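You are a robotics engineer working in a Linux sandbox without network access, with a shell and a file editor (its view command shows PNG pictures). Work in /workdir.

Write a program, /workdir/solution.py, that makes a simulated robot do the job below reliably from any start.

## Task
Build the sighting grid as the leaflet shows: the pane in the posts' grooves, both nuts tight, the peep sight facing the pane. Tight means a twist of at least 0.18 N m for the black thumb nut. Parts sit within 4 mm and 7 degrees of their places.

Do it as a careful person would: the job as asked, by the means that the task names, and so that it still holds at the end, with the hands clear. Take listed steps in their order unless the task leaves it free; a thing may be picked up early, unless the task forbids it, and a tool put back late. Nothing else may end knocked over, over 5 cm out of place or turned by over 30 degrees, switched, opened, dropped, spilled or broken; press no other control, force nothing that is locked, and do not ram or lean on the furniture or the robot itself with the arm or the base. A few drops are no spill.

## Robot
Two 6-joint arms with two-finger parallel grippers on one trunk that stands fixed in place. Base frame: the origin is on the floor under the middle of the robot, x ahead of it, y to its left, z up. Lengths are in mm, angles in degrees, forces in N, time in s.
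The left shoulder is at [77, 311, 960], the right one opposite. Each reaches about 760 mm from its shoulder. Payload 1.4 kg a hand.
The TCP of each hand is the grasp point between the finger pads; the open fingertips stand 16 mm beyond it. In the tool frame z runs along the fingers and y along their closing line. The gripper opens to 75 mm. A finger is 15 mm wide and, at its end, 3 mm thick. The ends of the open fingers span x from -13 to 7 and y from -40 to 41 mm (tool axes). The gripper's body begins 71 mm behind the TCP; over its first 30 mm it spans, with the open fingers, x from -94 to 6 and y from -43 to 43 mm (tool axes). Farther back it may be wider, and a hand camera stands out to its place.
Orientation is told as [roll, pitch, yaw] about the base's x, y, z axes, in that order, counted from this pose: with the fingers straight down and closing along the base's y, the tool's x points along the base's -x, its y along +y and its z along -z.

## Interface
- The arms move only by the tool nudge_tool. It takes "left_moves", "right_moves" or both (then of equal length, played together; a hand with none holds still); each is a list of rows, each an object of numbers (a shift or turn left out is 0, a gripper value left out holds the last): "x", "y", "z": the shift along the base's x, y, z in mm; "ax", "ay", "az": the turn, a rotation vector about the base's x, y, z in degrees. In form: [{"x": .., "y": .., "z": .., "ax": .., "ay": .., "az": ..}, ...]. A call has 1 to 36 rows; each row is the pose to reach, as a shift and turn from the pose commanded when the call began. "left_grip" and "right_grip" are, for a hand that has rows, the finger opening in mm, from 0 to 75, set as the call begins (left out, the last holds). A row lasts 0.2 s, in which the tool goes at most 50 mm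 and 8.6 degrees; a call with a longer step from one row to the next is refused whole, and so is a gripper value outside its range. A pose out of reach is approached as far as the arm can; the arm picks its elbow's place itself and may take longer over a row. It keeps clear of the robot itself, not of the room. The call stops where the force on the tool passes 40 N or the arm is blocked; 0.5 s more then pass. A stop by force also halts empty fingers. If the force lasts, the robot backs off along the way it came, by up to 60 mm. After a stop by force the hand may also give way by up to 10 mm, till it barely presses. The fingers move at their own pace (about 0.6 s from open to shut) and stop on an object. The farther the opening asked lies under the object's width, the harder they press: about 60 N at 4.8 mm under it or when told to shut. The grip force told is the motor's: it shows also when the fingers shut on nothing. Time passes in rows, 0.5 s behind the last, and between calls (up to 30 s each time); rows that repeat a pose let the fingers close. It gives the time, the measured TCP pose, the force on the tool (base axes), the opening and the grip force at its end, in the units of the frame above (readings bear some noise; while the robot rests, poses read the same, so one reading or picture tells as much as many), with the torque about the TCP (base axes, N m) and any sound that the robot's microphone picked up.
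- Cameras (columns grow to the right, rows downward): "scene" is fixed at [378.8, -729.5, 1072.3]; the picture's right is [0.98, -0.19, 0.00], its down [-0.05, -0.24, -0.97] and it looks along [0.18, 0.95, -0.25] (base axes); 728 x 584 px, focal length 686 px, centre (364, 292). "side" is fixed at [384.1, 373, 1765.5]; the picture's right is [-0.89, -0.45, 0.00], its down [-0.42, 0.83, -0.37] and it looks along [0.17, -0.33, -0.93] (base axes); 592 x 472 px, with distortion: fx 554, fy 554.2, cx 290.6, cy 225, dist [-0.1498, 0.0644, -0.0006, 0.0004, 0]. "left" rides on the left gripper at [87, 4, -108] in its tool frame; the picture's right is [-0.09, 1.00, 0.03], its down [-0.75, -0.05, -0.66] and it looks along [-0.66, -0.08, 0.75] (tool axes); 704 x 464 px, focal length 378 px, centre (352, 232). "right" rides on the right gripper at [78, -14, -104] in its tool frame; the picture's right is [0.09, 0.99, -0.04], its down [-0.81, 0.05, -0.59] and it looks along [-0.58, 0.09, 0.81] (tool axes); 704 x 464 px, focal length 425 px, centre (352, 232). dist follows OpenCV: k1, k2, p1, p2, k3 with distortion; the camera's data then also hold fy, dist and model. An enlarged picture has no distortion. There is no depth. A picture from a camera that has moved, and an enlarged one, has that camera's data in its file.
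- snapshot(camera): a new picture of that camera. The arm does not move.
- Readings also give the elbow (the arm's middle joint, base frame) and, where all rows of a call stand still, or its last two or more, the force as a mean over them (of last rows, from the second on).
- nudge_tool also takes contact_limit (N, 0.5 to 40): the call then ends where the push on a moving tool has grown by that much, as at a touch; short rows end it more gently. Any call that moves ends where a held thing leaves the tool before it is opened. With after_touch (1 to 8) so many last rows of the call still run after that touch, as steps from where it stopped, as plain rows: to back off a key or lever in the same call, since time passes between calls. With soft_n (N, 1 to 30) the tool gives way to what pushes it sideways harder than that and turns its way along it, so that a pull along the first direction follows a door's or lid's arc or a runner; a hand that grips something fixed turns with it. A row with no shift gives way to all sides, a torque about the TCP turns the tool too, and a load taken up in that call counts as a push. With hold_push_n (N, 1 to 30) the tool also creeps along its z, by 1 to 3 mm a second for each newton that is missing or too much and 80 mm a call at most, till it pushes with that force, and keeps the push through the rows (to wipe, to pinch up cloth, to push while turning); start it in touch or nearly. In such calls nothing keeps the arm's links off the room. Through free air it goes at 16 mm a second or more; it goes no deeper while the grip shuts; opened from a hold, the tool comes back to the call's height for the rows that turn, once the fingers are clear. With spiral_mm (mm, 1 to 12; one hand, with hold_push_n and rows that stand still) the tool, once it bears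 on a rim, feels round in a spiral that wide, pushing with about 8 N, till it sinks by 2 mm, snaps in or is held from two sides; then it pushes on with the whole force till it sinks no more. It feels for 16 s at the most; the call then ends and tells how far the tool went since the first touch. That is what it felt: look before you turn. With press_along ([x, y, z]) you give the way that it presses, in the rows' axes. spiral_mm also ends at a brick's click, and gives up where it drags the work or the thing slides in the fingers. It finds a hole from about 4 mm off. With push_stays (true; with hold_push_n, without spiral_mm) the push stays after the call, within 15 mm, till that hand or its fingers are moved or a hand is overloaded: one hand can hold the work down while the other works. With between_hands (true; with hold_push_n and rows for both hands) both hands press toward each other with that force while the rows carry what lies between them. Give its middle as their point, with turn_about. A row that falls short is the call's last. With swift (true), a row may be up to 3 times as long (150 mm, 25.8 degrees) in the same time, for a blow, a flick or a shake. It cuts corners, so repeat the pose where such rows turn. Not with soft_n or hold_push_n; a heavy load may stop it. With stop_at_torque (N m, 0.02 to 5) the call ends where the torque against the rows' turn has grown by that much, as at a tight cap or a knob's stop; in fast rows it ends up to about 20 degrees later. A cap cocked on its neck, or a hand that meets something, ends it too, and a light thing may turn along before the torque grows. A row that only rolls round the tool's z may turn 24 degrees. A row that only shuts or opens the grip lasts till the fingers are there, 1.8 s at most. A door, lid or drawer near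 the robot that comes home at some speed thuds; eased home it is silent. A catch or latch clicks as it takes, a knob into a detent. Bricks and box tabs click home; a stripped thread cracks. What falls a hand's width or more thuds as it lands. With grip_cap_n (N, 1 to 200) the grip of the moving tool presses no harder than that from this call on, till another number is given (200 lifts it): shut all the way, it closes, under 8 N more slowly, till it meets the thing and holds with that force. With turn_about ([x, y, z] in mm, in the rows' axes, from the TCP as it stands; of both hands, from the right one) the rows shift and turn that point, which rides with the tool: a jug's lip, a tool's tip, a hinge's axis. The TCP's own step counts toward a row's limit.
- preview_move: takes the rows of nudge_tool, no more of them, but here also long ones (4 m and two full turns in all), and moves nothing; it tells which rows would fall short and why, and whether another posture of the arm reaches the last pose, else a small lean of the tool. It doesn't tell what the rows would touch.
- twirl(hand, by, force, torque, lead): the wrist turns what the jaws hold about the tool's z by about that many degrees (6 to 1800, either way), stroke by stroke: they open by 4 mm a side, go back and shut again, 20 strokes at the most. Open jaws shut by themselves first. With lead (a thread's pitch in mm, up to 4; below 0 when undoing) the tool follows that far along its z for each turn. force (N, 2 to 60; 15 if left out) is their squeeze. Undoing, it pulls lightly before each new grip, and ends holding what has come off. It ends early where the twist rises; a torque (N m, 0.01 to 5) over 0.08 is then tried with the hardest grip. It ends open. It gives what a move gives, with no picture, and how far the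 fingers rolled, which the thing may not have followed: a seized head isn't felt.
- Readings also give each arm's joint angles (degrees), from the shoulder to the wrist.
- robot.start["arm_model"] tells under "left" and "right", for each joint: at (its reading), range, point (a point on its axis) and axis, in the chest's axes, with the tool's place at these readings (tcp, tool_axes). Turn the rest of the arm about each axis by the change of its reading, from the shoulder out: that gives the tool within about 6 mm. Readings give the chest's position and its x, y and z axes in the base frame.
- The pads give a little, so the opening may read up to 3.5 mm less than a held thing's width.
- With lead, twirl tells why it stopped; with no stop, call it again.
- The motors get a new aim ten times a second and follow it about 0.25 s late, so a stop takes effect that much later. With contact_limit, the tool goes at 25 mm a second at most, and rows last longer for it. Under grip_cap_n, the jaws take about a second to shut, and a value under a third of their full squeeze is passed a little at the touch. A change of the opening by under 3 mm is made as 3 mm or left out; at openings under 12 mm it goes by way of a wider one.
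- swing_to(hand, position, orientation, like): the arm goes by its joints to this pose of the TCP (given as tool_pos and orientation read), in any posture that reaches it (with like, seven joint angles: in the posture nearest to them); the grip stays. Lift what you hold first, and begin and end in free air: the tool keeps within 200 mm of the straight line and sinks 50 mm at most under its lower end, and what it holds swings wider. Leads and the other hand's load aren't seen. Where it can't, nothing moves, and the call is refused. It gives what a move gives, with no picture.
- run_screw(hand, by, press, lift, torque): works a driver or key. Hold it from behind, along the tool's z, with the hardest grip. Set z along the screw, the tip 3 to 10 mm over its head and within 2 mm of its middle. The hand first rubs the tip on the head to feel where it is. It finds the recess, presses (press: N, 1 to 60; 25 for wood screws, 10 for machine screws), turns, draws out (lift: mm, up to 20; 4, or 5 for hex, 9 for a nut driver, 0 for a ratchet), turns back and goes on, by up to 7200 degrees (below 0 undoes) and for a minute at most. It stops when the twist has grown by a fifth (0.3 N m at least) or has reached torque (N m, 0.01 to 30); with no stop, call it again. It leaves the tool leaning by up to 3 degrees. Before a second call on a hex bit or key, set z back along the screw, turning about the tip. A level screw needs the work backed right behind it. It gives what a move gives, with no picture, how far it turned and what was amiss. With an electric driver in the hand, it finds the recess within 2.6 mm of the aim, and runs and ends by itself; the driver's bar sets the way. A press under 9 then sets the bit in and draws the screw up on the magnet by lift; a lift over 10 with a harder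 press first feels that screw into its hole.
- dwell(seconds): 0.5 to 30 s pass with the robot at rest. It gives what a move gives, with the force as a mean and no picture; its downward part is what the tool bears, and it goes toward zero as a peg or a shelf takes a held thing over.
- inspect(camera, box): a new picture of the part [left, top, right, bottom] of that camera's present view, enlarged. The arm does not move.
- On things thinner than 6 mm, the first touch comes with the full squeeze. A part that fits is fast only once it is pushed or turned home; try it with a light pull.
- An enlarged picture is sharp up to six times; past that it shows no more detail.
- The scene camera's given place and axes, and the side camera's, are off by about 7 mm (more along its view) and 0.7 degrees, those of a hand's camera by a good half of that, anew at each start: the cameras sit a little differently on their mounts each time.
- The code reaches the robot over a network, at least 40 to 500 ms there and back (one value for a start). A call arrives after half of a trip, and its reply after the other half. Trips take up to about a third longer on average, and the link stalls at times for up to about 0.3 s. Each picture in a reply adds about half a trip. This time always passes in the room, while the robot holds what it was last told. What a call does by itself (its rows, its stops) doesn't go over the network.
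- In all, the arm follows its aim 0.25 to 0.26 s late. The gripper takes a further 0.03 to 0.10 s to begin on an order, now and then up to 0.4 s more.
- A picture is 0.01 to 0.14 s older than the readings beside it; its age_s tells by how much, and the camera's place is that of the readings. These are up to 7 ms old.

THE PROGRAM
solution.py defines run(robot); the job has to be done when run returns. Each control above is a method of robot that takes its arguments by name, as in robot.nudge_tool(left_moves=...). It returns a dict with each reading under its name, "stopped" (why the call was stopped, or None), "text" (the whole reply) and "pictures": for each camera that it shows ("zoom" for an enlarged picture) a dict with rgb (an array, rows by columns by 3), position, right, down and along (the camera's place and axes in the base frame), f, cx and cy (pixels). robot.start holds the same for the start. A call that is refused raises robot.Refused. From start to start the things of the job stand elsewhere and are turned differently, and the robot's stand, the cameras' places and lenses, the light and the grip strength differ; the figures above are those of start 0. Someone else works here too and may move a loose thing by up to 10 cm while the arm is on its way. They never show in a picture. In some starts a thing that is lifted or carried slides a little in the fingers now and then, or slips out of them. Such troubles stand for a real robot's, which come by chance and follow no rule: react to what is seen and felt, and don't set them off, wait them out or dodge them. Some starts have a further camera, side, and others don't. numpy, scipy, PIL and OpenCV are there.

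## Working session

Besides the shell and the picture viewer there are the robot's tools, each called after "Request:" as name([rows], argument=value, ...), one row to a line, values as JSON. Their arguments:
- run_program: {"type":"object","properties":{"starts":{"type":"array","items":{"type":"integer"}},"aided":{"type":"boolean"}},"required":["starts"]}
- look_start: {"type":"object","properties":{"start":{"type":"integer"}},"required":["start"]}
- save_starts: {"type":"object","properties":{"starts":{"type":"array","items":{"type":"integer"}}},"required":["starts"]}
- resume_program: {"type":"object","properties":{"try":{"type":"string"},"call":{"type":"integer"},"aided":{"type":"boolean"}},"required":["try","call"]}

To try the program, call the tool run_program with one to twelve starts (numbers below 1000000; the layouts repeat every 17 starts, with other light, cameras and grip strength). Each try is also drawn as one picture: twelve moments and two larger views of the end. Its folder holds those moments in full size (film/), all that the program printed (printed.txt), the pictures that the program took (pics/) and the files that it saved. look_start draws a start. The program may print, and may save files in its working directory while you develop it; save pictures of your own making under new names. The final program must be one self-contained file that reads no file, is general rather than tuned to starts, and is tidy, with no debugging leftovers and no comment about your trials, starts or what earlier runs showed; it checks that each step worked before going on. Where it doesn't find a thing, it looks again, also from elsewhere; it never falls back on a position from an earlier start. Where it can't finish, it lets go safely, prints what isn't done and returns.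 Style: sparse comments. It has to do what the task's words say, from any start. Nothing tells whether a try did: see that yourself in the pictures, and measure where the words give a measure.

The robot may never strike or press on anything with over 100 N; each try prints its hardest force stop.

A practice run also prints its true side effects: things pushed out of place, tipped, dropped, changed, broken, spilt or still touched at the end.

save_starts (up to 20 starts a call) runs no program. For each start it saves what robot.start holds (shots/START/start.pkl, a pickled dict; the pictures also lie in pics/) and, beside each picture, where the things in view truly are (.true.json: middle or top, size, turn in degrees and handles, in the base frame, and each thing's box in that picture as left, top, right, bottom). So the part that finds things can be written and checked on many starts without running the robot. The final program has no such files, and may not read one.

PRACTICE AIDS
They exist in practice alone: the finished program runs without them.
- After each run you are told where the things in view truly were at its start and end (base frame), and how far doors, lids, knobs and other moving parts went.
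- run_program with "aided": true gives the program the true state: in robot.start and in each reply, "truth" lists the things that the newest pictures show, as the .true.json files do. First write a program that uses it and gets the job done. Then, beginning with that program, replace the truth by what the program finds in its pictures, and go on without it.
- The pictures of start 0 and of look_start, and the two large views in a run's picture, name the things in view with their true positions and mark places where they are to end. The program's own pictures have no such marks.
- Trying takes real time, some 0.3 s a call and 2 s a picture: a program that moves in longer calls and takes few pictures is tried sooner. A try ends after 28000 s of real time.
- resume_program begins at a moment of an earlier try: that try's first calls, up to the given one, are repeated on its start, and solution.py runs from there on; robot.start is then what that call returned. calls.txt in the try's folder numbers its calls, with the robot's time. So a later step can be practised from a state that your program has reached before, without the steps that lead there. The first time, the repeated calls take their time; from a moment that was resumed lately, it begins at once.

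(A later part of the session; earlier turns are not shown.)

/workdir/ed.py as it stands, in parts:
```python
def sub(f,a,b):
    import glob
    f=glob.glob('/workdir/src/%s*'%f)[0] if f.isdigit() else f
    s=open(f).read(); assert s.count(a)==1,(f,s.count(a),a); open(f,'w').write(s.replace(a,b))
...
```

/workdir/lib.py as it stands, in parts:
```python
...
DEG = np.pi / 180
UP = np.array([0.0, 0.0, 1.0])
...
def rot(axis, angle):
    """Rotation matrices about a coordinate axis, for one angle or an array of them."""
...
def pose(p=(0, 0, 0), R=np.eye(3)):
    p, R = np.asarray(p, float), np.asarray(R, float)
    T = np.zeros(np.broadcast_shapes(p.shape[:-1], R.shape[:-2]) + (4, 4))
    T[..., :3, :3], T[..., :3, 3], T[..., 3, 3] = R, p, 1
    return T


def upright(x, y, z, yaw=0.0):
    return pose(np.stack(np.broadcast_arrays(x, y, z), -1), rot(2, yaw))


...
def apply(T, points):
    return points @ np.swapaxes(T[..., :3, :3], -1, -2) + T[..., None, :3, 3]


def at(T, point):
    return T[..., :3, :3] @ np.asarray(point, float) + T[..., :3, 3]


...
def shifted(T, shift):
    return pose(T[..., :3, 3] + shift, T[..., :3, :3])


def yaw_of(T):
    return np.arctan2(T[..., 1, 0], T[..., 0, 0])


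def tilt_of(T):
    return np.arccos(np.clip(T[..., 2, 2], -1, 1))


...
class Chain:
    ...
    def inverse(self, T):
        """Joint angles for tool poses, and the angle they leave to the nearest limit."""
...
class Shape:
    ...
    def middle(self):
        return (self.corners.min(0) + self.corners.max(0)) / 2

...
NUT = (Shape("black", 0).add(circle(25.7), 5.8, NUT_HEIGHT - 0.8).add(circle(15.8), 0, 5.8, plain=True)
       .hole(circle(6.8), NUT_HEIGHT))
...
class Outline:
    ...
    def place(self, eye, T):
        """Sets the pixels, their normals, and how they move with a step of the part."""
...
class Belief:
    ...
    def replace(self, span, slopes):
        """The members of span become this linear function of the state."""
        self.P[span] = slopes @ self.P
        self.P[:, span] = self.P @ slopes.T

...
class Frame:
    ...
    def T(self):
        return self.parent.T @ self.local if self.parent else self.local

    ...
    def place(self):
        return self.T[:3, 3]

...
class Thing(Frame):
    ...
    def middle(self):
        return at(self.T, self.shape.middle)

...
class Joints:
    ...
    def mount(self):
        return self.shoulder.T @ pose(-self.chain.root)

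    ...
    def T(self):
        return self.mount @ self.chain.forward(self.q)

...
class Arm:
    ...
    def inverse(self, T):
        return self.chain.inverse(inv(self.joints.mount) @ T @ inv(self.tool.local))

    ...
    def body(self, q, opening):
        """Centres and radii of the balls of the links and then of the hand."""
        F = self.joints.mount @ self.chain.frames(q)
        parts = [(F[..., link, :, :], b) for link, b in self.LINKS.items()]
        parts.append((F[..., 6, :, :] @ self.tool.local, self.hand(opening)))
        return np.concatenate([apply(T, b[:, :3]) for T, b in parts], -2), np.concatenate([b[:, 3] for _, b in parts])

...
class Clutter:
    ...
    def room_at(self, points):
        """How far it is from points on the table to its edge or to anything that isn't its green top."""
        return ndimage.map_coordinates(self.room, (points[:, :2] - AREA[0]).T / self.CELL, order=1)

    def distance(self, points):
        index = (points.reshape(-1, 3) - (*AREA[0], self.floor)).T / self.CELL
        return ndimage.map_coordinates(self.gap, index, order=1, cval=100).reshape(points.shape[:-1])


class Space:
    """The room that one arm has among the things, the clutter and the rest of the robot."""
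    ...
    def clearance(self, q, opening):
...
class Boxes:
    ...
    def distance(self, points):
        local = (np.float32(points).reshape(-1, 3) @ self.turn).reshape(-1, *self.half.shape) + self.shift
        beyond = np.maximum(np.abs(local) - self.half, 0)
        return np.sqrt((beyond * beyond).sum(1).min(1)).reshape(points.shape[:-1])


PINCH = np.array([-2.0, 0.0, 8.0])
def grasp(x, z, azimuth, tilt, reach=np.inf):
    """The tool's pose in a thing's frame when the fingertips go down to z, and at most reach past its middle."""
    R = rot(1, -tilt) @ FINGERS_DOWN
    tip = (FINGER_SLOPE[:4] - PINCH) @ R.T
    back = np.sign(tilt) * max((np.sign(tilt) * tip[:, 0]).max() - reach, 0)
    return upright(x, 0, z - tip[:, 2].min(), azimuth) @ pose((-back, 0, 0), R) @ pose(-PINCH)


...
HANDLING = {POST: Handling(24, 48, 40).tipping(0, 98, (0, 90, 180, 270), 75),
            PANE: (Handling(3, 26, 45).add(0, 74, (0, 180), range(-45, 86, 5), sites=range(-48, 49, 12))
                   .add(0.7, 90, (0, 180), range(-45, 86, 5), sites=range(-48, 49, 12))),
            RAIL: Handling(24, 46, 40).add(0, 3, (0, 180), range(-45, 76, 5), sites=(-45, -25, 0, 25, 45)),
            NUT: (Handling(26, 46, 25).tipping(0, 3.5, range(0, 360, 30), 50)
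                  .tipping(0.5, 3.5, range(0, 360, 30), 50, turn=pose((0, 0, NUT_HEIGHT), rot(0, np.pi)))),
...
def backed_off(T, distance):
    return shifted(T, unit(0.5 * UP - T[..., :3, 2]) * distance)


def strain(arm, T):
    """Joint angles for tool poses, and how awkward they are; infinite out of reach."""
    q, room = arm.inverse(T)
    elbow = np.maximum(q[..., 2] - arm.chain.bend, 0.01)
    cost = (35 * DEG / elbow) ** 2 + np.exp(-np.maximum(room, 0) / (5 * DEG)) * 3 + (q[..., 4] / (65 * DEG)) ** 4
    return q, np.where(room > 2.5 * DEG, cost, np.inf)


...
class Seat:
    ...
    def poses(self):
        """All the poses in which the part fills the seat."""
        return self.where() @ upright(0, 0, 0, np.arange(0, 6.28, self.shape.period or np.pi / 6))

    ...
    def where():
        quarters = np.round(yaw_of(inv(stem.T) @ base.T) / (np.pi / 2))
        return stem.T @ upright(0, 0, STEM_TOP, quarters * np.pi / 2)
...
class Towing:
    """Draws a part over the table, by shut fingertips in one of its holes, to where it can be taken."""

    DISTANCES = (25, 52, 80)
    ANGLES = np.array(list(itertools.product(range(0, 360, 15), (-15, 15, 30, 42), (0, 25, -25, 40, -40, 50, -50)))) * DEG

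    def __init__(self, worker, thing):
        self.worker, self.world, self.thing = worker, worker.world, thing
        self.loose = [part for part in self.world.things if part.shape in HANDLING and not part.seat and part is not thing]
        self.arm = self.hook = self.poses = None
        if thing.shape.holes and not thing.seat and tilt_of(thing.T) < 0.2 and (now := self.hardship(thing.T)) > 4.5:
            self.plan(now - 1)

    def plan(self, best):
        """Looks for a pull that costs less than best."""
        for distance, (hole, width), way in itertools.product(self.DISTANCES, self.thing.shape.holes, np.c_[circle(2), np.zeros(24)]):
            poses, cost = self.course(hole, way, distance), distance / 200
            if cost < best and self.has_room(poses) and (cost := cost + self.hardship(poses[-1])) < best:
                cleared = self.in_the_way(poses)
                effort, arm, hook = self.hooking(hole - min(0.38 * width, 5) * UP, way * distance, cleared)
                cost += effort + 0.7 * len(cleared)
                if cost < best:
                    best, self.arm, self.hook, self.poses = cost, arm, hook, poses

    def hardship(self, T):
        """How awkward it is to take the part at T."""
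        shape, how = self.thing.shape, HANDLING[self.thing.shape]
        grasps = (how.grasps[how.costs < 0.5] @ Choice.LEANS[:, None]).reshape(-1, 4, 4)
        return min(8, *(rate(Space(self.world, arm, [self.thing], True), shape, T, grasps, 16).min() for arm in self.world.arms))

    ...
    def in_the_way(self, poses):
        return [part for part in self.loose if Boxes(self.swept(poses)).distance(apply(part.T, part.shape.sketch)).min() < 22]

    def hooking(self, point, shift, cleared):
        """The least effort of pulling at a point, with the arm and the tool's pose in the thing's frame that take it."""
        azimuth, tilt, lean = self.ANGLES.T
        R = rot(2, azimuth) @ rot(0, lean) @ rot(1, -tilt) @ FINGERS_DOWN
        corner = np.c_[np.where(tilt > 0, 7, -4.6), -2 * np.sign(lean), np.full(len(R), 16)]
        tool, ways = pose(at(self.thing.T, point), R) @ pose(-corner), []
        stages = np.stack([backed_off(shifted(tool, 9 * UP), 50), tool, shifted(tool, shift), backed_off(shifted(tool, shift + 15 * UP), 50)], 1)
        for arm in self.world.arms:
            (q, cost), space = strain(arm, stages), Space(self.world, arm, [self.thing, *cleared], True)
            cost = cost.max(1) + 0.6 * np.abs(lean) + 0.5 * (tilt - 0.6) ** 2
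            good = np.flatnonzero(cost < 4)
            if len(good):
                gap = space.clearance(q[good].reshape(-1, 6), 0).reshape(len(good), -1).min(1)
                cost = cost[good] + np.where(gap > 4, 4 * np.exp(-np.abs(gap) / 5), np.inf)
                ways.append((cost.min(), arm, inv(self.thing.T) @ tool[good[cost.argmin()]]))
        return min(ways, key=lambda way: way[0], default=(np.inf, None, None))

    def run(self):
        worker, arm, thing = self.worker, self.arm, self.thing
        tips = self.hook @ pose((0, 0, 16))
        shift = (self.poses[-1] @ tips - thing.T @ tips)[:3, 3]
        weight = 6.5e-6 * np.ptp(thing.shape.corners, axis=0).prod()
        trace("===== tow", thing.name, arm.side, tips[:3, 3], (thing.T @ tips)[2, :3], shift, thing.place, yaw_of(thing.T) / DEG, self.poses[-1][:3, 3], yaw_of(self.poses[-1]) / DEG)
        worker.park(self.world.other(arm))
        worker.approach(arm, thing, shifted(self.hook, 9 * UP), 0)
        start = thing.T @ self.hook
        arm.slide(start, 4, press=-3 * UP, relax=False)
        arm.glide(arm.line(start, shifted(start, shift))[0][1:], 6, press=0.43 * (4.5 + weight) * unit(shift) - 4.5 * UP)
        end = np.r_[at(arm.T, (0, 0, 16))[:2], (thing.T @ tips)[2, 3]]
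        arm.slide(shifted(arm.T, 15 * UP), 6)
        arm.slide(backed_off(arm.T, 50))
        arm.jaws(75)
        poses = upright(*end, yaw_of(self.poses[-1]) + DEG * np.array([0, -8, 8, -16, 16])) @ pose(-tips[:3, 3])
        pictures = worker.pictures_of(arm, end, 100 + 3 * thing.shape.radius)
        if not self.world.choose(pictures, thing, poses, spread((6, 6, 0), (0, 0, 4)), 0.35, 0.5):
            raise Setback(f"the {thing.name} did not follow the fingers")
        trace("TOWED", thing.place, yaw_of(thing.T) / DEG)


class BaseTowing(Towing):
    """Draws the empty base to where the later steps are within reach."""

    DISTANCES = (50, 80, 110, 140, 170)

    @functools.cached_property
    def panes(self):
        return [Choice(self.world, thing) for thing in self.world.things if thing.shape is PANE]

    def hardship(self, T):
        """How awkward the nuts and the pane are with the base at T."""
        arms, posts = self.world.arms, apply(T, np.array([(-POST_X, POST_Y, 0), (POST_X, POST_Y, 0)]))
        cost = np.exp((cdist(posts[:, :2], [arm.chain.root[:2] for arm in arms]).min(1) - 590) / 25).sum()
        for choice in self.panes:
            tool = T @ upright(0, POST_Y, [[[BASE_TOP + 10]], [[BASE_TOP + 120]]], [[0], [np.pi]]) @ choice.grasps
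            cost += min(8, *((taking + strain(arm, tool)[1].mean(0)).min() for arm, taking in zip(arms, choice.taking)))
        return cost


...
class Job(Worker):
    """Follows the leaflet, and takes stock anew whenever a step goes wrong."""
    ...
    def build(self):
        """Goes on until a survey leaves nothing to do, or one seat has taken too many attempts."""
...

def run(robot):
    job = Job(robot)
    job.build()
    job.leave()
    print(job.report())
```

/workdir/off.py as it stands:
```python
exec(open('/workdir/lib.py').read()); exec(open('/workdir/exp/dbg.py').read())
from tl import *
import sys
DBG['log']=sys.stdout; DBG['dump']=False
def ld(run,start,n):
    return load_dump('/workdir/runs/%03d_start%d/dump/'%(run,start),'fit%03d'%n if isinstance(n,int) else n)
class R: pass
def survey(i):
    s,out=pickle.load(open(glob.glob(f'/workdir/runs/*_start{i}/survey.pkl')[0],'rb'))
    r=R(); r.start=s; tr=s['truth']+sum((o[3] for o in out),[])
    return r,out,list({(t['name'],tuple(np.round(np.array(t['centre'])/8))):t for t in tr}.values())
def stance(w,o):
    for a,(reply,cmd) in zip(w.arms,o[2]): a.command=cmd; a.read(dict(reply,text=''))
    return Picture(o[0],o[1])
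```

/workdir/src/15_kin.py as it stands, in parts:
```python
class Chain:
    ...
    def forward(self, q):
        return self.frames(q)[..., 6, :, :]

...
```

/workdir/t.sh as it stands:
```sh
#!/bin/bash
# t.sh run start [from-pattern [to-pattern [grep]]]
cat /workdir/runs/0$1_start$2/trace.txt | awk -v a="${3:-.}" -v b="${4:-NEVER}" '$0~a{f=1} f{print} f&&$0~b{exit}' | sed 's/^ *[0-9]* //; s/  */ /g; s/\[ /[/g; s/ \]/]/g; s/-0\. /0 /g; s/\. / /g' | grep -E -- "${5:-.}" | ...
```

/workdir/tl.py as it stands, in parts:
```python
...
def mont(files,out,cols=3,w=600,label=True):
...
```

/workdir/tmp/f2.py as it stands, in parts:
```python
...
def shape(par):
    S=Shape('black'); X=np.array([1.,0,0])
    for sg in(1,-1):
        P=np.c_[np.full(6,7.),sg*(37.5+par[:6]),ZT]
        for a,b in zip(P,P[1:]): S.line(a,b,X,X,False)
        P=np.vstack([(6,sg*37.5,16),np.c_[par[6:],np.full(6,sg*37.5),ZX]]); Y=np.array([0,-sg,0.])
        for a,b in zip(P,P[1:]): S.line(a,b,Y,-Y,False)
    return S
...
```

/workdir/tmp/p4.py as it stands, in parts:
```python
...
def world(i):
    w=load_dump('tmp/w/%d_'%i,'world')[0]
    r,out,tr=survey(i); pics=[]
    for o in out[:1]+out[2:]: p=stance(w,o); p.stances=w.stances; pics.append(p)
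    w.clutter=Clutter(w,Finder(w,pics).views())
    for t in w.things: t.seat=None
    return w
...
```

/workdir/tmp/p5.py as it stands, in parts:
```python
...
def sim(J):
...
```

```bash
cd /workdir && ./t.sh 43 1006 'STEP 1' 'FREE 2' | head -70; cat runs/043_start1006/truth.txt | grep nut; python3 - <<'E'
from tl import *
import glob
mont(['shots/3/pics/000_scene.png','shots/3/pics/000_side.png'],'tmp/a.png',2,700)
E
```

```text
STEP 1 clock 53.2
===== rail on the base right 3.3 tilt 44 clock 53.2
 fit 105 all right base 0.56 lder 0.50 pane 0.82 rail 0.72 nut 0.47 ight 0.56
 fit 106 inger ri:83/0.45 ri:83/0.44 [0 -0.1 0 0 0 0.]
 fit 107 rail ri:124/0.74 [0 0 0 0 0 -0.]
 fit 108 rail ri:194/0.55 [0 0 -0.1 0 0 0.]
at grasp [0.41 0.49 0.37 -0.14 0.31 0.02]
opening 23.4 35.6
 fit 109 rail ri:154/0.65 sc:157/0.62 si:50/0.79 [-0.3 2.6 0.9 -0.1 -1.6 -0.3]
 load 0 0 0.69
in hand [0.19 0.23 5.22 1.44 1.09 -0.82] 23.4
 fit 110 all right base 0.85 lder 0.74 pane 0.83 ight 0.68
 fit 111 rail ri:155/0.77 [0 0.1 0.2 0.1 0.1 0.2]
 load 0 0 0.75
 home [0.8 0.3] [-0.4 1.48 -2.55 0.19 0.02 0.39]
 fit 112 base ri:129/0.90 sc:232/0.56 si:241/0.72 le:209/0.50 [-0.6 0 0.4 0 0 0.]
 fit 113 rail ri:95/0.70 sc:109/0.14 si:66/0.83 le:134/0.77 [-0.4 -1.1 0.1 0 0 -0.4]
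guess rail [325 136 763.] 0 90 0.61
RESULT rail [-0.44 -1.13 0.1 0 0 -0.36] [-0.38 -0.38]
STEP 2 clock 120.8
===== tow nut left [-0.23 -6.1 17.37] [-0.38 -0.64 -0.66] [36.98 -36.98 0.] [171.45 114.13 733.93] -6.1249322428471835 [208.43 77.15 733.93] -6.124932
 fit 114 all left base 0.39 lder 0.34 rail 0.53 nut 0.44 nut 0.55
 fit 115 inger le:74/0.04 le:79/0.02 [0 0 0 0 0 0.]
 fit 116 nut le:57/0.43 [0.1 0.1 0 0 0 0.2]
 fit 117 nut le:64/0.51 [0.1 0 0 0 0 -0.2]
at grasp [-0.36 -0.71 1.25 0.36 0.08 0.17]
 fit 118 nut le:56/0.00 sc:114/0.00 si:84/0.00 [0 0 0 0 0 0.]
guess nut [217 74 742.] 0 -6 0.0
 fit 119 nut le:57/0.00 sc:110/0.00 si:85/0.00 [0 0 0 0 0 0.]
guess nut [218 74 742.] 0 -14 0.0
 fit 120 nut le:56/0.00 sc:111/0.00 si:83/0.00 [0 0 0 0 0 0.]
guess nut [216 74 742.] 0 1 0.0
 fit 121 nut le:58/0.00 sc:111/0.00 si:81/0.00 [0 0 0 0 0 0.]
guess nut [218 73 742.] 0 -22 0.0
 fit 122 nut le:56/0.00 sc:112/0.00 si:84/0.00 [0 0 0 0 0 0.]
guess nut [215 74 742.] 0 9 0.0
SETBACK the nut did not follow the fingers
FREE 1 clock 163.9
 fit 123 all left base 0.62 lder 0.48 lder 0.68 post 0.68 post 0.47 pane 0.48 rail 0.68 nut 0.75 stem 0.55 ight 0.56
 fit 124 all right base 0.65 lder 0.73 lder 0.73 post 0.76 post 0.83 pane 0.73 rail 0.76 ight 0.59
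 fit 125 all scene base 0.64 lder 0.64 lder 0.62 post 0.58 post 0.63 pane 0.62 rail 0.68 nut 0.70 stem 0.49 ight 0.66
 fit 126 all right base 0.59 lder 0.72 lder 0.77 post 0.78 post 0.66 pane 0.77 rail 0.70 nut 0.54 ight 0.50
 fit 127 all right base 0.70 lder 0.68 lder 0.63 post 0.77 post 0.80 pane 0.70 rail 0.74 nut 0.48
 fit 128 all side base 0.70 lder 0.48 lder 0.43 post 0.58 post 0.63 pane 0.79 rail 0.76 nut 0.47 stem 0.45 ight 0.54
 fit 129 all left base 0.80 lder 0.56 lder 0.60 post 0.55 post 0.61 pane 0.40 rail 0.55 nut 0.70
 fit 130 all right base 0.75 lder 0.71 lder 0.65 post 0.67 post 0.80 pane 0.62 rail 0.68
 fit 131 all left base 0.67 lder 0.74 lder 0.50 pane 0.58 rail 0.52 nut 0.64 stem 0.61 ight 0.66
 fit 132 all left base 0.84 lder 0.56 post 0.66 post 0.64 rail 0.61 nut 0.69
 fit 133 all left base 0.75 lder 0.75 post 0.55 post 0.51 rail 0.70 nut 0.70
 fit 134 all right base 0.50 lder 0.73 lder 0.62 post 0.64 pane 0.83 rail 0.66 nut 0.72 ight 0.52
 fit 135 all left base 0.59 lder 0.65 pane 0.44 stem 0.51 ight 0.59
 fit 136 all right lder 0.50 post 0.50
 fit 137 all scene base 0.67 lder 0.65 lder 0.62 post 0.59 post 0.63 pane 0.64 rail 0.69 nut 0.71 stem 0.48 ight 0.67 base 0.70 lder 0.48 lder 0.43 po
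confirm base 0.73
confirm pane holder 0.67
confirm post holder 0.7
confirm post 0.72
confirm post 0.69
confirm pane 0.69
confirm rail 0.66
 fit 138 nut sc:50/0.26 si:38/0.18 le:40/0.12 le:43/0.12 le:48/0.06 ri:29/0.36 ri:46/0.27 ri:17/0.46 ri:52/0.31 [16 -11 0 0 0 -18.7]
guess nut [188 104 743.] 0 -24 0.26
 fit 139 nut sc:49/0.23 si:38/0.22 le:41/0.07 le:42/0.13 le:49/0.10 ri:29/0.34 ri:46/0.30 ri:18/0.56 ri:53/0.33 [2 0.1 0 0 0 -5.9]
guess nut [188 104 742.] 0 -5 0.29
 fit 140 nut sc:46/0.20 si:45/0.35 le:65/0.11 le:67/0.14 le:55/0.19 ri:39/0.25 ri:59/0.14 ri:18/0.06 ri:51/0.08 [0.6 2.3 0 0 0 6.]
guess nut [187 106 742.] 180 6 0.17
 fit 141 nut sc:42/0.60 si:31/0.70 le:59/0.45 le:51/0.52 le:55/0.61 ri:31/0.61 ri:51/0.61 ri:12/0.58 ri:55/0.64 [0.3 -0.4 0.2 0 0 1.1]
guess nut [187 103 748.] 89 46 0.57
 fit 142 nut sc:42/0.58 si:43/0.53 le:49/0.43 le:51/0.53 le:55/0.60 ri:30/0.62 ri:51/0.61 ri:16/0.63 ri:55/0.64 [0 0 0.1 0 0 -0.2]
guess nut [187 103 748.] 89 45 0.6
2  black thumb nut [175.0, 119.0, 741.0] 167.0 0
2  black thumb nut [266.0, -72.0, 741.0] 112.0 0
117  black thumb nut [190.0, 108.0, 747.0] -134.0 90
247  black thumb nut [266.0, -73.0, 756.0] 112.0 0
248  black thumb nut [415.0, 217.0, 916.0] -166.0 2
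253  black thumb nut [415.0, 218.0, 906.0] -166.0 0
255  black thumb nut [417.0, 217.0, 905.0] -166.0 0
257  black thumb nut [414.0, 218.0, 895.0] -166.0 1
259  black thumb nut [416.0, 218.0, 894.0] -166.0 0
265  black thumb nut [416.0, 218.0, 892.0] -4.0 0
268  black thumb nut [416.0, 218.0, 890.0] 26.0 0
271  black thumb nut [416.0, 218.0, 888.0] -175.0 0
```

View /workdir/tmp/a.png

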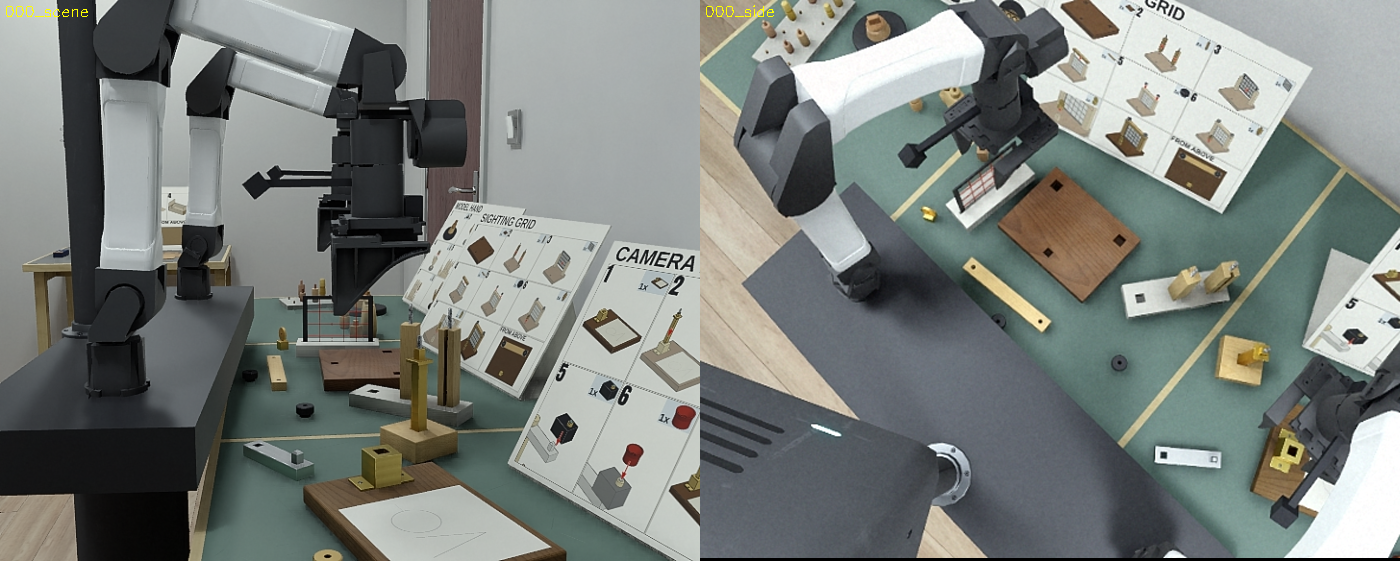

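```bash
cd /workdir && export OMP_NUM_THREADS=1 OPENBLAS_NUM_THREADS=1; ls -d runs/*_start3 runs/*_start20 runs/*_start37 runs/*1006 runs/*1023 2>/dev/null; (cat tmp/p5.py; cat <<'E'
for spec in ((43,1006,'step2'),(43,1023,'step2'),(42,1006,'step2')):
    w,J=ld(*spec); t=min((t for t in w.things if t.shape is NUT),key=lambda t:t.place[0])
    print(spec,t.place.round(),[a.joints.mount[:3,3].round() for a in w.arms],[((a.q-a.joints.read)/DEG).round(1) for a in w.arms])
    ways=list(itertools.product(range(0,360,10),range(-45,76,5)))
    G0=np.array([grasp(0,3.5,az*DEG,ti*DEG) for az,ti in ways])
    for lean in (0,9,15,20,25,30):
      s=''
      for a in w.arms:
        best=(np.inf,)
        for sg in (1,-1):
            L=pose(PINCH-(0 if lean==0 else 4)*UP,rot(0,sg*lean*DEG))@pose(-PINCH)
            space=Space(w,a,[t],True); G=G0@L; T=upright(*t.place,0); tool=T@G; how=HANDLING[NUT]
            q,cost=strain(a,np.stack([tool, shifted(tool, 16 * UP), backed_off(tool, 25), backed_off(tool, 50)], 1))
            cost=cost@[.45,.45,.05,.05]; good=np.isfinite(cost)
            gap = np.minimum(space.clearance(q[good][:, :2].reshape(-1, 6), how.width).reshape(-1, 2).min(1), space.clearance(q[good][:, [0, 2, 3]].reshape(-1, 6), how.opening).reshape(-1, 3).min(1))
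            c=cost[good]+np.where(gap>1,2*np.exp(-np.maximum(gap,0)/3),np.inf); k=c.argmin()
            if c[k]<best[0]: best=(round(c[k],1),ways[np.flatnonzero(good)[k]],sg,round(gap[k],1),(q[good][k,0]/DEG).round())
        s+=' %s %s'%(a.side,best)
      print('  lean',lean,s.replace('np.float64',''))
E
)|python3 -
```

```text
runs/009_start3
runs/030_start3
runs/037_start3
runs/038_start3
runs/039_start3
runs/042_start1006
runs/043_start1006
runs/043_start1023
(43, 1006, 'step2') [171. 114. 734.] [array([ 9.,  1., -1.]), array([ 14., -10.,   0.])] [array([0.7, 0. , 0.1, 1.3, 3.3, 2.5]), array([-0.3,  1.2, -0.2, -0.1, -0.6,  1.2])]
  lean 0  left (inf,) right (inf,)
  lean 9  left (inf,) right (inf,)
  lean 15  left (inf,) right (inf,)
  lean 20  left (inf,) right (inf,)
  lean 25  left (inf,) right (inf,)
  lean 30  left (inf,) right (inf,)
(43, 1023, 'step2') [168. 122. 746.] [array([ 6., 11., -4.]), array([10., -1., -3.])] [array([ 0.8, -0.1,  0.5,  1.2,  3.4,  2.6]), array([-0.1,  1.2, -0.2, -0.2, -0.6,  1.2])]
  lean 0  left (inf,) right (inf,)
  lean 9  left (inf,) right (inf,)
  lean 15  left (inf,) right (inf,)
  lean 20  left (inf,) right (inf,)
  lean 25  left (inf,) right (inf,)
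  lean 30  left (inf,) right (inf,)
(42, 1006, 'step2') [172. 115. 733.] [array([ 8.,  1., -1.]), array([ 13., -10.,  -1.])] [array([ 0.7, -0.1,  0.3,  1.5,  3.5,  2.6]), array([-0.2,  1. , -0.3, -0.2, -0.8,  1.4])]
  lean 0  left (inf,) right (inf,)
  lean 9  left (inf,) right (inf,)
  lean 15  left (inf,) right (inf,)
  lean 20  left (inf,) right (inf,)
  lean 25  left (inf,) right (inf,)
  lean 30  left (inf,) right (inf,)
```

```bash
cd /workdir && export OMP_NUM_THREADS=1 OPENBLAS_NUM_THREADS=1; cat src/15_kin.py; (cat tmp/p5.py; cat <<'E'
for spec in ((43,1006,'step2'),):
    w,J=ld(*spec); t=min((t for t in w.things if t.shape is NUT),key=lambda t:t.place[0])
    print([(a.chain.low/DEG,a.chain.high/DEG,a.chain.root) for a in w.arms])
    ways=list(itertools.product(range(0,360,10),range(-45,76,5)))
    G0=np.array([grasp(0,3.5,az*DEG,ti*DEG) for az,ti in ways])
    for lean in (0,9,20,30,40,50):
      for a in w.arms:
        best=(-np.inf,)
        for sg in (1,-1):
            L=pose(PINCH-(0 if lean==0 else 4)*UP,rot(0,sg*lean*DEG))@pose(-PINCH)
            space=Space(w,a,[t],True); G=G0@L; T=upright(*t.place,0); tool=T@G; how=HANDLING[NUT]
            q,cost=strain(a,tool); ok=cost<5
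            if not ok.any(): continue
            Q=q[ok]; c,r=a.body(Q,34); c=c[:,4:]; r=r[4:]
            hand=a.hand(34); asr=apply(a.chain.forward(Q+a.joints.read-a.q),hand[:,:3])
            Gp=np.array([(space.boxes.distance(c)-r).min(1),(c[...,2]-space.floor-r).min(1),(w.clutter.distance(c)-r).min(1),(space.trunk.distance(asr)-hand[:,3]).min(1)])
            m=np.minimum(Gp[0],Gp[3]); k=m.argmax()
            if m[k]>best[0]: best=(round(m[k],1),Gp[:,k].round(1),ways[np.flatnonzero(ok)[k]],sg,round(cost[ok][k],1),(Q[k]/DEG).round())
        print('  lean',lean,a.side,str(best).replace('np.float64',''))
E
)|python3 -; grep -h "ANCHOR" runs/0*/trace.txt | grep -i "reach" | cut -c1-260 | sort | uniq -c | sort -rn | head -8
```

```text
class Chain:
    """Kinematics of one arm, with both arms' joints counted in the right arm's sense."""

    def __init__(self, start, side):
        model = start["arm_model"][side]
        joints = [0, 1, 3, 4, 5, 6]
        mirror = 1 if side == "right" else -1
        self.sense = np.array([mirror, 1, 1, 1, mirror, mirror])
        self.zero = np.array([0, 0, 0, 0, 90, 0])
        point, axis = np.array(model["point"])[joints], np.array(model["axis"])[joints]
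        ends = self.from_readings(np.array(model["range"]).T)
        self.low, self.high = ends.min(0), ends.max(0)
        wrist = point[4] + axis[4] * ((point[5] - point[4]) @ axis[4])
        upper, fore = point[2] - point[1], point[3] - point[2]
        self.root = np.round(np.r_[point[0, :2], point[1, 2]] + start["chest position"])
        self.offset = norm(point[1, :2] - point[0, :2])
        self.upper, self.fore, self.link = norm(upper), norm(fore), norm(wrist - point[3])
        self.bend = self.from_readings(model["at"])[2] - np.arccos(unit(upper) @ unit(fore))
        self.tool = np.array(model["tool_axes"]) @ (model["tcp"] - wrist)

    def from_readings(self, angles):
        return (np.asarray(angles, float)[..., [0, 1, 3, 4, 5, 6]] - self.zero) * self.sense * DEG

    def frames(self, q):
        """The frames of the six links and of the tool, stacked along the third last axis."""
        q = np.asarray(q, float)
        steps = [pose(self.root, rot(2, q[..., 0])),
                 pose((self.offset, 0, 0), rot(1, q[..., 1])),
                 pose((0, 0, self.upper), rot(1, q[..., 2] - self.bend)),
                 pose((0, 0, self.fore), rot(1, q[..., 3] + self.bend)),
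                 pose((0, 0, self.link), rot(0, q[..., 4])),
                 pose((0, 0, 0), rot(2, q[..., 5])),
                 pose(self.tool)]
        return np.stack(list(itertools.accumulate(steps, np.matmul)), axis=-3)

    def forward(self, q):
        return self.frames(q)[..., 6, :, :]

    def jacobian(self, q):
        F = self.frames(q)
        axes = F[range(6), :3, [2, 1, 1, 1, 0, 2]]
        return np.c_[np.cross(axes, F[6, :3, 3] - F[:6, :3, 3]), axes].T

    def inverse(self, T):
        """Joint angles for tool poses, and the angle they leave to the nearest limit."""
        R = T[..., :3, :3]
        wrist = T[..., :3, 3] - R @ self.tool - self.root
        turn = np.arctan2(wrist[..., 1], wrist[..., 0])
        L = rot(2, -turn) @ R
        pitch = np.arctan2(L[..., 0, 2], L[..., 2, 2]) % (2 * np.pi)
        lean = -np.arcsin(np.clip(L[..., 1, 2], -1, 1))
        roll = np.arctan2(L[..., 1, 0], L[..., 1, 1])
        out = norm(wrist[..., :2]) - self.offset - self.link * np.sin(pitch)
        up = wrist[..., 2] - self.link * np.cos(pitch)
        cos = (out ** 2 + up ** 2 - self.upper ** 2 - self.fore ** 2) / (2 * self.upper * self.fore)
        elbow = np.arccos(np.clip(cos, -1, 1))
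        shoulder = np.arctan2(out, up) - np.arctan2(self.fore * np.sin(elbow), self.upper + self.fore * np.cos(elbow))
        q = np.stack([turn, shoulder, elbow + self.bend, pitch - shoulder - elbow - self.bend, lean, roll], -1)
        room = np.minimum(q - self.low, self.high - q).min(-1)
        return q, np.minimum(room, np.where(cos < 1, elbow, 1 - cos) - 12 * DEG)
[(array([-173.,  -88.,    2.,  -88.,  -88., -118.]), array([148., 118., 175.,  88.,  88., 118.]), array([ 60., 300., 960.])), (array([-148.,  -88.,    2.,  -88.,  -88., -118.]), array([173., 118., 175.,  88.,  88., 118.]), array([  60., -300.,  960.]))]
  lean 0 left ((0.4), array([ 3.3, -8.6, 48. ,  0.4]), (310, -45), 1, (0.3), array([-56.,  62.,  91.,  71.,   4.,  -4.]))
  lean 0 right ((8.3), array([  8.3, -57.6,  48. ,  12.9]), (140, 75), 1, (2.2), array([ 54.,  56., 104.,   5., -75., -74.]))
  lean 9 left ((2.2), array([ 2.2, -9. , 48. ,  2.7]), (300, -45), 1, (0.4), array([-56.,  63.,  90.,  73.,   6.,   3.]))
  lean 9 right ((12.4), array([ 12.4, -57.1,  48. ,  14.8]), (130, 75), -1, (2.2), array([ 54.,  55., 105.,   4., -75., -71.]))
  lean 20 left ((3.7), array([ 3.7,  2.2, 48. ,  4.9]), (310, -25), 1, (0.1), array([-46.,  44., 113.,  49.,  19.,   4.]))
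  lean 20 right ((12.3), array([ 12.3, -46.3,  48. ,  12.4]), (120, 70), -1, (1.8), array([ 54.,  55., 100.,  16., -72., -73.]))
  lean 30 left ((5.4), array([ 5.4, -4.1, 48. ,  7.8]), (290, -35), 1, (0.2), array([-50.,  59.,  96.,  68.,  17.,  18.]))
  lean 30 right ((13.3), array([ 13.3, -61.4,  48. ,  15.4]), (110, 75), -1, (2.6), array([ 53.,  58., 100.,  12., -78., -72.]))
  lean 40 left ((7.9), array([ 7.9, -1.8, 48. ,  8.2]), (280, -25), 1, (0.2), array([-48.,  57.,  98.,  67.,  22.,  31.]))
  lean 40 right ((14.2), array([ 14.2, -64.7,  48. ,  15.8]), (100, 75), -1, (2.9), array([ 53.,  59.,  99.,  12., -79., -70.]))
  lean 50 left ((11.0), array([11. , -3.4, 48. , 11.1]), (270, 20), 1, (0.3), array([-38.,  47., 114.,  58.,  40.,  76.]))
  lean 50 right ((15.0), array([ 15. , -68.8,  48. ,  16.5]), (90, 75), -1, (3.4), array([ 53.,  60.,  99.,  11., -81., -68.]))
      1  4081 ANCHOR None ["right hand out of reach, approached as far as the arm can: row 1 (row 1: the arm can't take that pose from this posture; short by 0.0 mm and 3.0 degrees)"]
      1  2936 ANCHOR None ['right hand out of reach, approached as far as the arm can: row 8 (row 8: joint 4 at its end (1 is at the shoulder); short by 11.0 mm and 4.0 degrees)']
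      1  1555 ANCHOR None ["right hand out of reach, approached as far as the arm can: row 1 (row 1: the arm can't take that pose from this posture; short by 0.0 mm and 3.0 degrees)"]
      1   856 ANCHOR None ["right hand out of reach, approached as far as the arm can: row 1 (row 1: the arm would meet the robot's body; short by 21.0 mm and 3.0 degrees)"]
      1   854 ANCHOR None ["right hand out of reach, approached as far as the arm can: row 1 (row 1: the arm would meet the robot's body; short by 19.0 mm and 2.0 degrees)"]
      1   851 ANCHOR None ["right hand out of reach, approached as far as the arm can: row 1 (row 1: the arm would meet the robot's body; short by 10.0 mm and 1.0 degrees)"]
      1   840 ANCHOR None ["right hand out of reach, approached as far as the arm can: row 31 (row 31: the arm would meet the robot's body; short by 3.0 mm and 0.0 degrees)"]
      1   590 ANCHOR None ["left hand out of reach, approached as far as the arm can: row 2 (row 2: the arm would meet the robot's body; short by 13.0 mm and 1.0 degrees)"]
```

```bash
cd /workdir && export OMP_NUM_THREADS=1 OPENBLAS_NUM_THREADS=1; cat ed.py; cat build.sh; python3 - <<'E'
from ed import *
sub('87','''"""Draws a part over the table, by shut fingertips in one of its holes, to where it can be taken."""''','''"""Draws a nut or the rail over the table, under the shut fingertips, to where it can be taken."""''')
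sub('87','(0, 25, -25, 40, -40, 50, -50)','(0, 25, -25, 40, -40, 50, -50, 58, -58)')
sub('87','if thing.shape.holes and not thing.seat and tilt_of(thing.T) < 0.2 and (now','if thing.shape.holes and not thing.seat and (now')
sub('87','self.hooking(hole - min(0.38 * width, 5) * UP, way * distance, cleared)','self.hooking(self.contact(hole, way), way * distance, cleared)')
sub('87','for distance, (hole, width), way in','for distance, (hole, _), way in')
sub('87','''    def hardship(self, T):
        """How awkward it is to take the part at T."""''','''    def contact(self, hole, way):
        """Where the fingertips press: on top, and so far back that the part doesn't tip."""
        thing = self.thing
        if tilt_of(thing.T) < 0.2:
            return at(thing.T, hole) - 8 * way
        return np.r_[thing.middle[:2], apply(thing.T, thing.shape.corners)[:, 2].max()]

    def hardship(self, T):
        """How awkward it is to take the part at T."""''')
sub('87','pose(at(self.thing.T, point), R)','pose(point, R)')
sub('87','''"""Draws the empty base to where the later steps are within reach."""''','''"""Draws the empty base, by fingertips in one of its sockets, to where the later steps are within reach."""''')
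sub('87','''    def hardship(self, T):
        """How awkward the nuts''','''    def contact(self, hole, way):
        return at(self.thing.T, hole) - 5 * UP

    def hardship(self, T):
        """How awkward the nuts''')
E
grep -n "holes" src/*.py; ./build.sh exp/dbg.py; (cat tmp/p5.py; cat <<'E'
for spec in ((43,1006,'step1'),(43,1006,'step2'),(43,1023,'step1'),(43,1023,'step2'),(43,1006,'step3'),(43,1023,'step3')):
    w,J=ld(*spec); t=min((t for t in w.things if t.shape is NUT),key=lambda t:t.place[0]); t0=time.time()
    s=Towing(J,t); print(spec,t.place.round(),int(tilt_of(t.T)/DEG),round(s.hardship(t.T),1),end=' ')
    if s.arm: T=t.T@s.hook; print(s.arm.side,'tilt %d lean %d'%(np.arctan2(-T[2,0],-T[2,2])/DEG,np.arcsin(T[2,1])/DEG),(s.poses[-1]-t.T)[:2,3].round(),round(s.hardship(s.poses[-1]),1),(s.arm.inverse(T)[0]/DEG).round(),[p.name for p in s.in_the_way(s.poses)],int(time.time()-t0))
    else: print('none')
E
)|python3 -
```

```text
def sub(f,a,b):
    import glob
    f=glob.glob('/workdir/src/%s*'%f)[0] if f.isdigit() else f
    s=open(f).read(); assert s.count(a)==1,(f,s.count(a),a); open(f,'w').write(s.replace(a,b))
def put(f,name,new):
    """replace the def/class called name (at new's indentation) by new; new='' with name 'indent|name' deletes"""
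    import glob,re
    f=glob.glob('/workdir/src/%s*'%f)[0] if f.isdigit() else f
    s=open(f).read(); m=list(re.finditer(r'^( *)(def|class) %s\b'%name,s,re.M)); assert len(m)==1,(f,name,len(m)); m=m[0]
    e=re.compile(r'\n+(?= {0,%d}\S)|\n*\Z'%len(m.group(1))).search(s,m.end())
    new=new.strip('\n')
    open(f,'w').write(s[:m.start()]+new+s[e.start():] if new else s[:m.start()].rstrip('\n')+s[e.start():])
#!/bin/bash
# no arguments: the clean final file (trace lines stripped); with arguments: debug build
cd /workdir
python3 - "$@" <<'P'
import sys,glob,re
parts=[open(f).read().strip('\n') for f in sorted(glob.glob('src/*.py'))]
open('lib.py','w').write('\n\n\n'.join(parts)+'\n')
parts+=[open(f).read().strip('\n') for f in sys.argv[1:]]
text='\n\n\n'.join(parts)+'\n'
if len(sys.argv)==1:
    text=re.sub(r'^ *trace\(.*\n','',text,flags=re.M)
    assert 'trace' not in text and 'U6' not in text
open('solution.py','w').write(text)
P
python3 -m py_compile solution.py
src/20_shapes.py:42:        self.solids, self.boxes, self.holes, self.rests, self.marks, self.berths = [], [], [], [], [], []
src/20_shapes.py:72:        self.holes.append((ring.mean(0), np.ptp(outline[:, 0])))
src/87_tow.py:11:        if thing.shape.holes and not thing.seat and (now := self.hardship(thing.T)) > 4.5:
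src/87_tow.py:16:        for distance, (hole, _), way in itertools.product(self.DISTANCES, self.thing.shape.holes, np.c_[circle(2), np.zeros(24)]):
src/87_tow.py:49:        holes = apply(poses[-1], np.array([hole for hole, _ in shape.holes]))
src/87_tow.py:50:        return space.gap(apply(poses, shape.sketch * (1, 1, 0) + 15 * UP)).min() > 5 and world.clutter.room_at(holes).min() > 16
(43, 1006, 'step1') [172. 114. 733.] 0 8 right tilt 42 lean 39 [ 40. -70.] 0.9 [ 58.  56.  87.  27. -55. -26.] ['rail'] 11
(43, 1006, 'step2') [171. 114. 734.] 0 8 left tilt 14 lean -50 [ 21. -78.] 0.7 [-30.  42. 123.  45.  45.  50.] [] 11
(43, 1023, 'step1') [169. 122. 745.] 0 8 right tilt 29 lean 39 [ 40. -70.] 0.9 [ 59.  52.  88.  28. -48. -14.] ['rail'] 9
(43, 1023, 'step2') [168. 122. 746.] 0 8 left tilt 14 lean -50 [ 21. -78.] 0.7 [-30.  39. 123.  47.  45.  50.] [] 10
(43, 1006, 'step3') [181. 109. 747.] 90 8 none
(43, 1023, 'step3') [182. 157. 759.] 90 8 none
```

```bash
cd /workdir && export OMP_NUM_THREADS=1 OPENBLAS_NUM_THREADS=1; python3 - <<'E'
from ed import *
sub('20','self.holes.append((ring.mean(0), np.ptp(outline[:, 0])))','self.holes.append(ring.mean(0))')
sub('87','for distance, (hole, _), way in','for distance, hole, way in')
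sub('87','''        holes = apply(poses[-1], np.array([hole for hole, _ in shape.holes]))
        return space.gap(apply(poses, shape.sketch * (1, 1, 0) + 15 * UP)).min() > 5 and world.clutter.room_at(holes).min() > 16''',
'''        track = apply(poses, shape.sketch) * (1, 1, 0) + (space.floor + 15) * UP
        return space.gap(track).min() > 5 and world.clutter.room_at(apply(poses[-1], np.array(shape.holes))).min() > 16''')
sub('87','''poses = upright(*end, yaw_of(self.poses[-1]) + DEG * np.array([0, -8, 8, -16, 16])) @ pose(-tips[:3, 3])''',
'''poses = pose(end, rot(2, DEG * np.array([0, -8, 8, -16, 16])) @ self.poses[-1][:3, :3]) @ pose(-tips[:3, 3])''')
open('exp/prep.py','w').write('''
def run(robot):
    job = Job(robot)
    def stop(seat): raise KeyError
    job.move_toward = stop
    global dump
    dump = lambda *a: None
    try: job.build()
    except KeyError: pass
    print([(t.name, t.middle.round(), int(tilt_of(t.T)/DEG)) for t in job.world.things if t.shape is NUT], sum(job.tows.values()))
''')
E
./build.sh exp/dbg.py exp/prep.py; (cat tmp/p5.py; cat <<'E'
for spec in ((43,1006,'step3'),(43,1023,'step3')):
    w,J=ld(*spec); t=min((t for t in w.things if t.shape is NUT),key=lambda t:t.place[0]); t0=time.time()
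    s=Towing(J,t); print(spec,t.place.round(),int(tilt_of(t.T)/DEG),round(s.hardship(t.T),1),end=' ')
    if s.arm: T=t.T@s.hook; print(s.arm.side,'tilt %d lean %d'%(np.arctan2(-T[2,0],-T[2,2])/DEG,np.arcsin(T[2,1])/DEG),(s.poses[-1]-t.T)[:2,3].round(),round(s.hardship(s.poses[-1]),1),(s.arm.inverse(T)[0]/DEG).round(),[p.name for p in s.in_the_way(s.poses)],int(time.time()-t0))
    else: print('none')
    print(sim(J))
E
)|python3 -
```

```text
(43, 1006, 'step3') [181. 109. 747.] 90 8 left tilt 14 lean -39 [  0. -25.] 1.4 [-39.  38. 116.  49.  37.  53.] [] 3
TOWl[ 5. 27.][181.  84.]45 post 0.4l35 post 0.2l45 pane 0.3l20 rail 0.6l25 nut 0.5l45 Sl0/235 nut 1.0r50 Sl0/230 stem 0.4l25 peep 3.0l0L
(43, 1023, 'step3') [182. 157. 759.] 90 8 none
post 0.4l35 post 0.2l45 pane 0.3l25 rail 0.7l25 nut 0.5l45 Sl0/235 ***the part that goes on stud 2 is not found within reach
```

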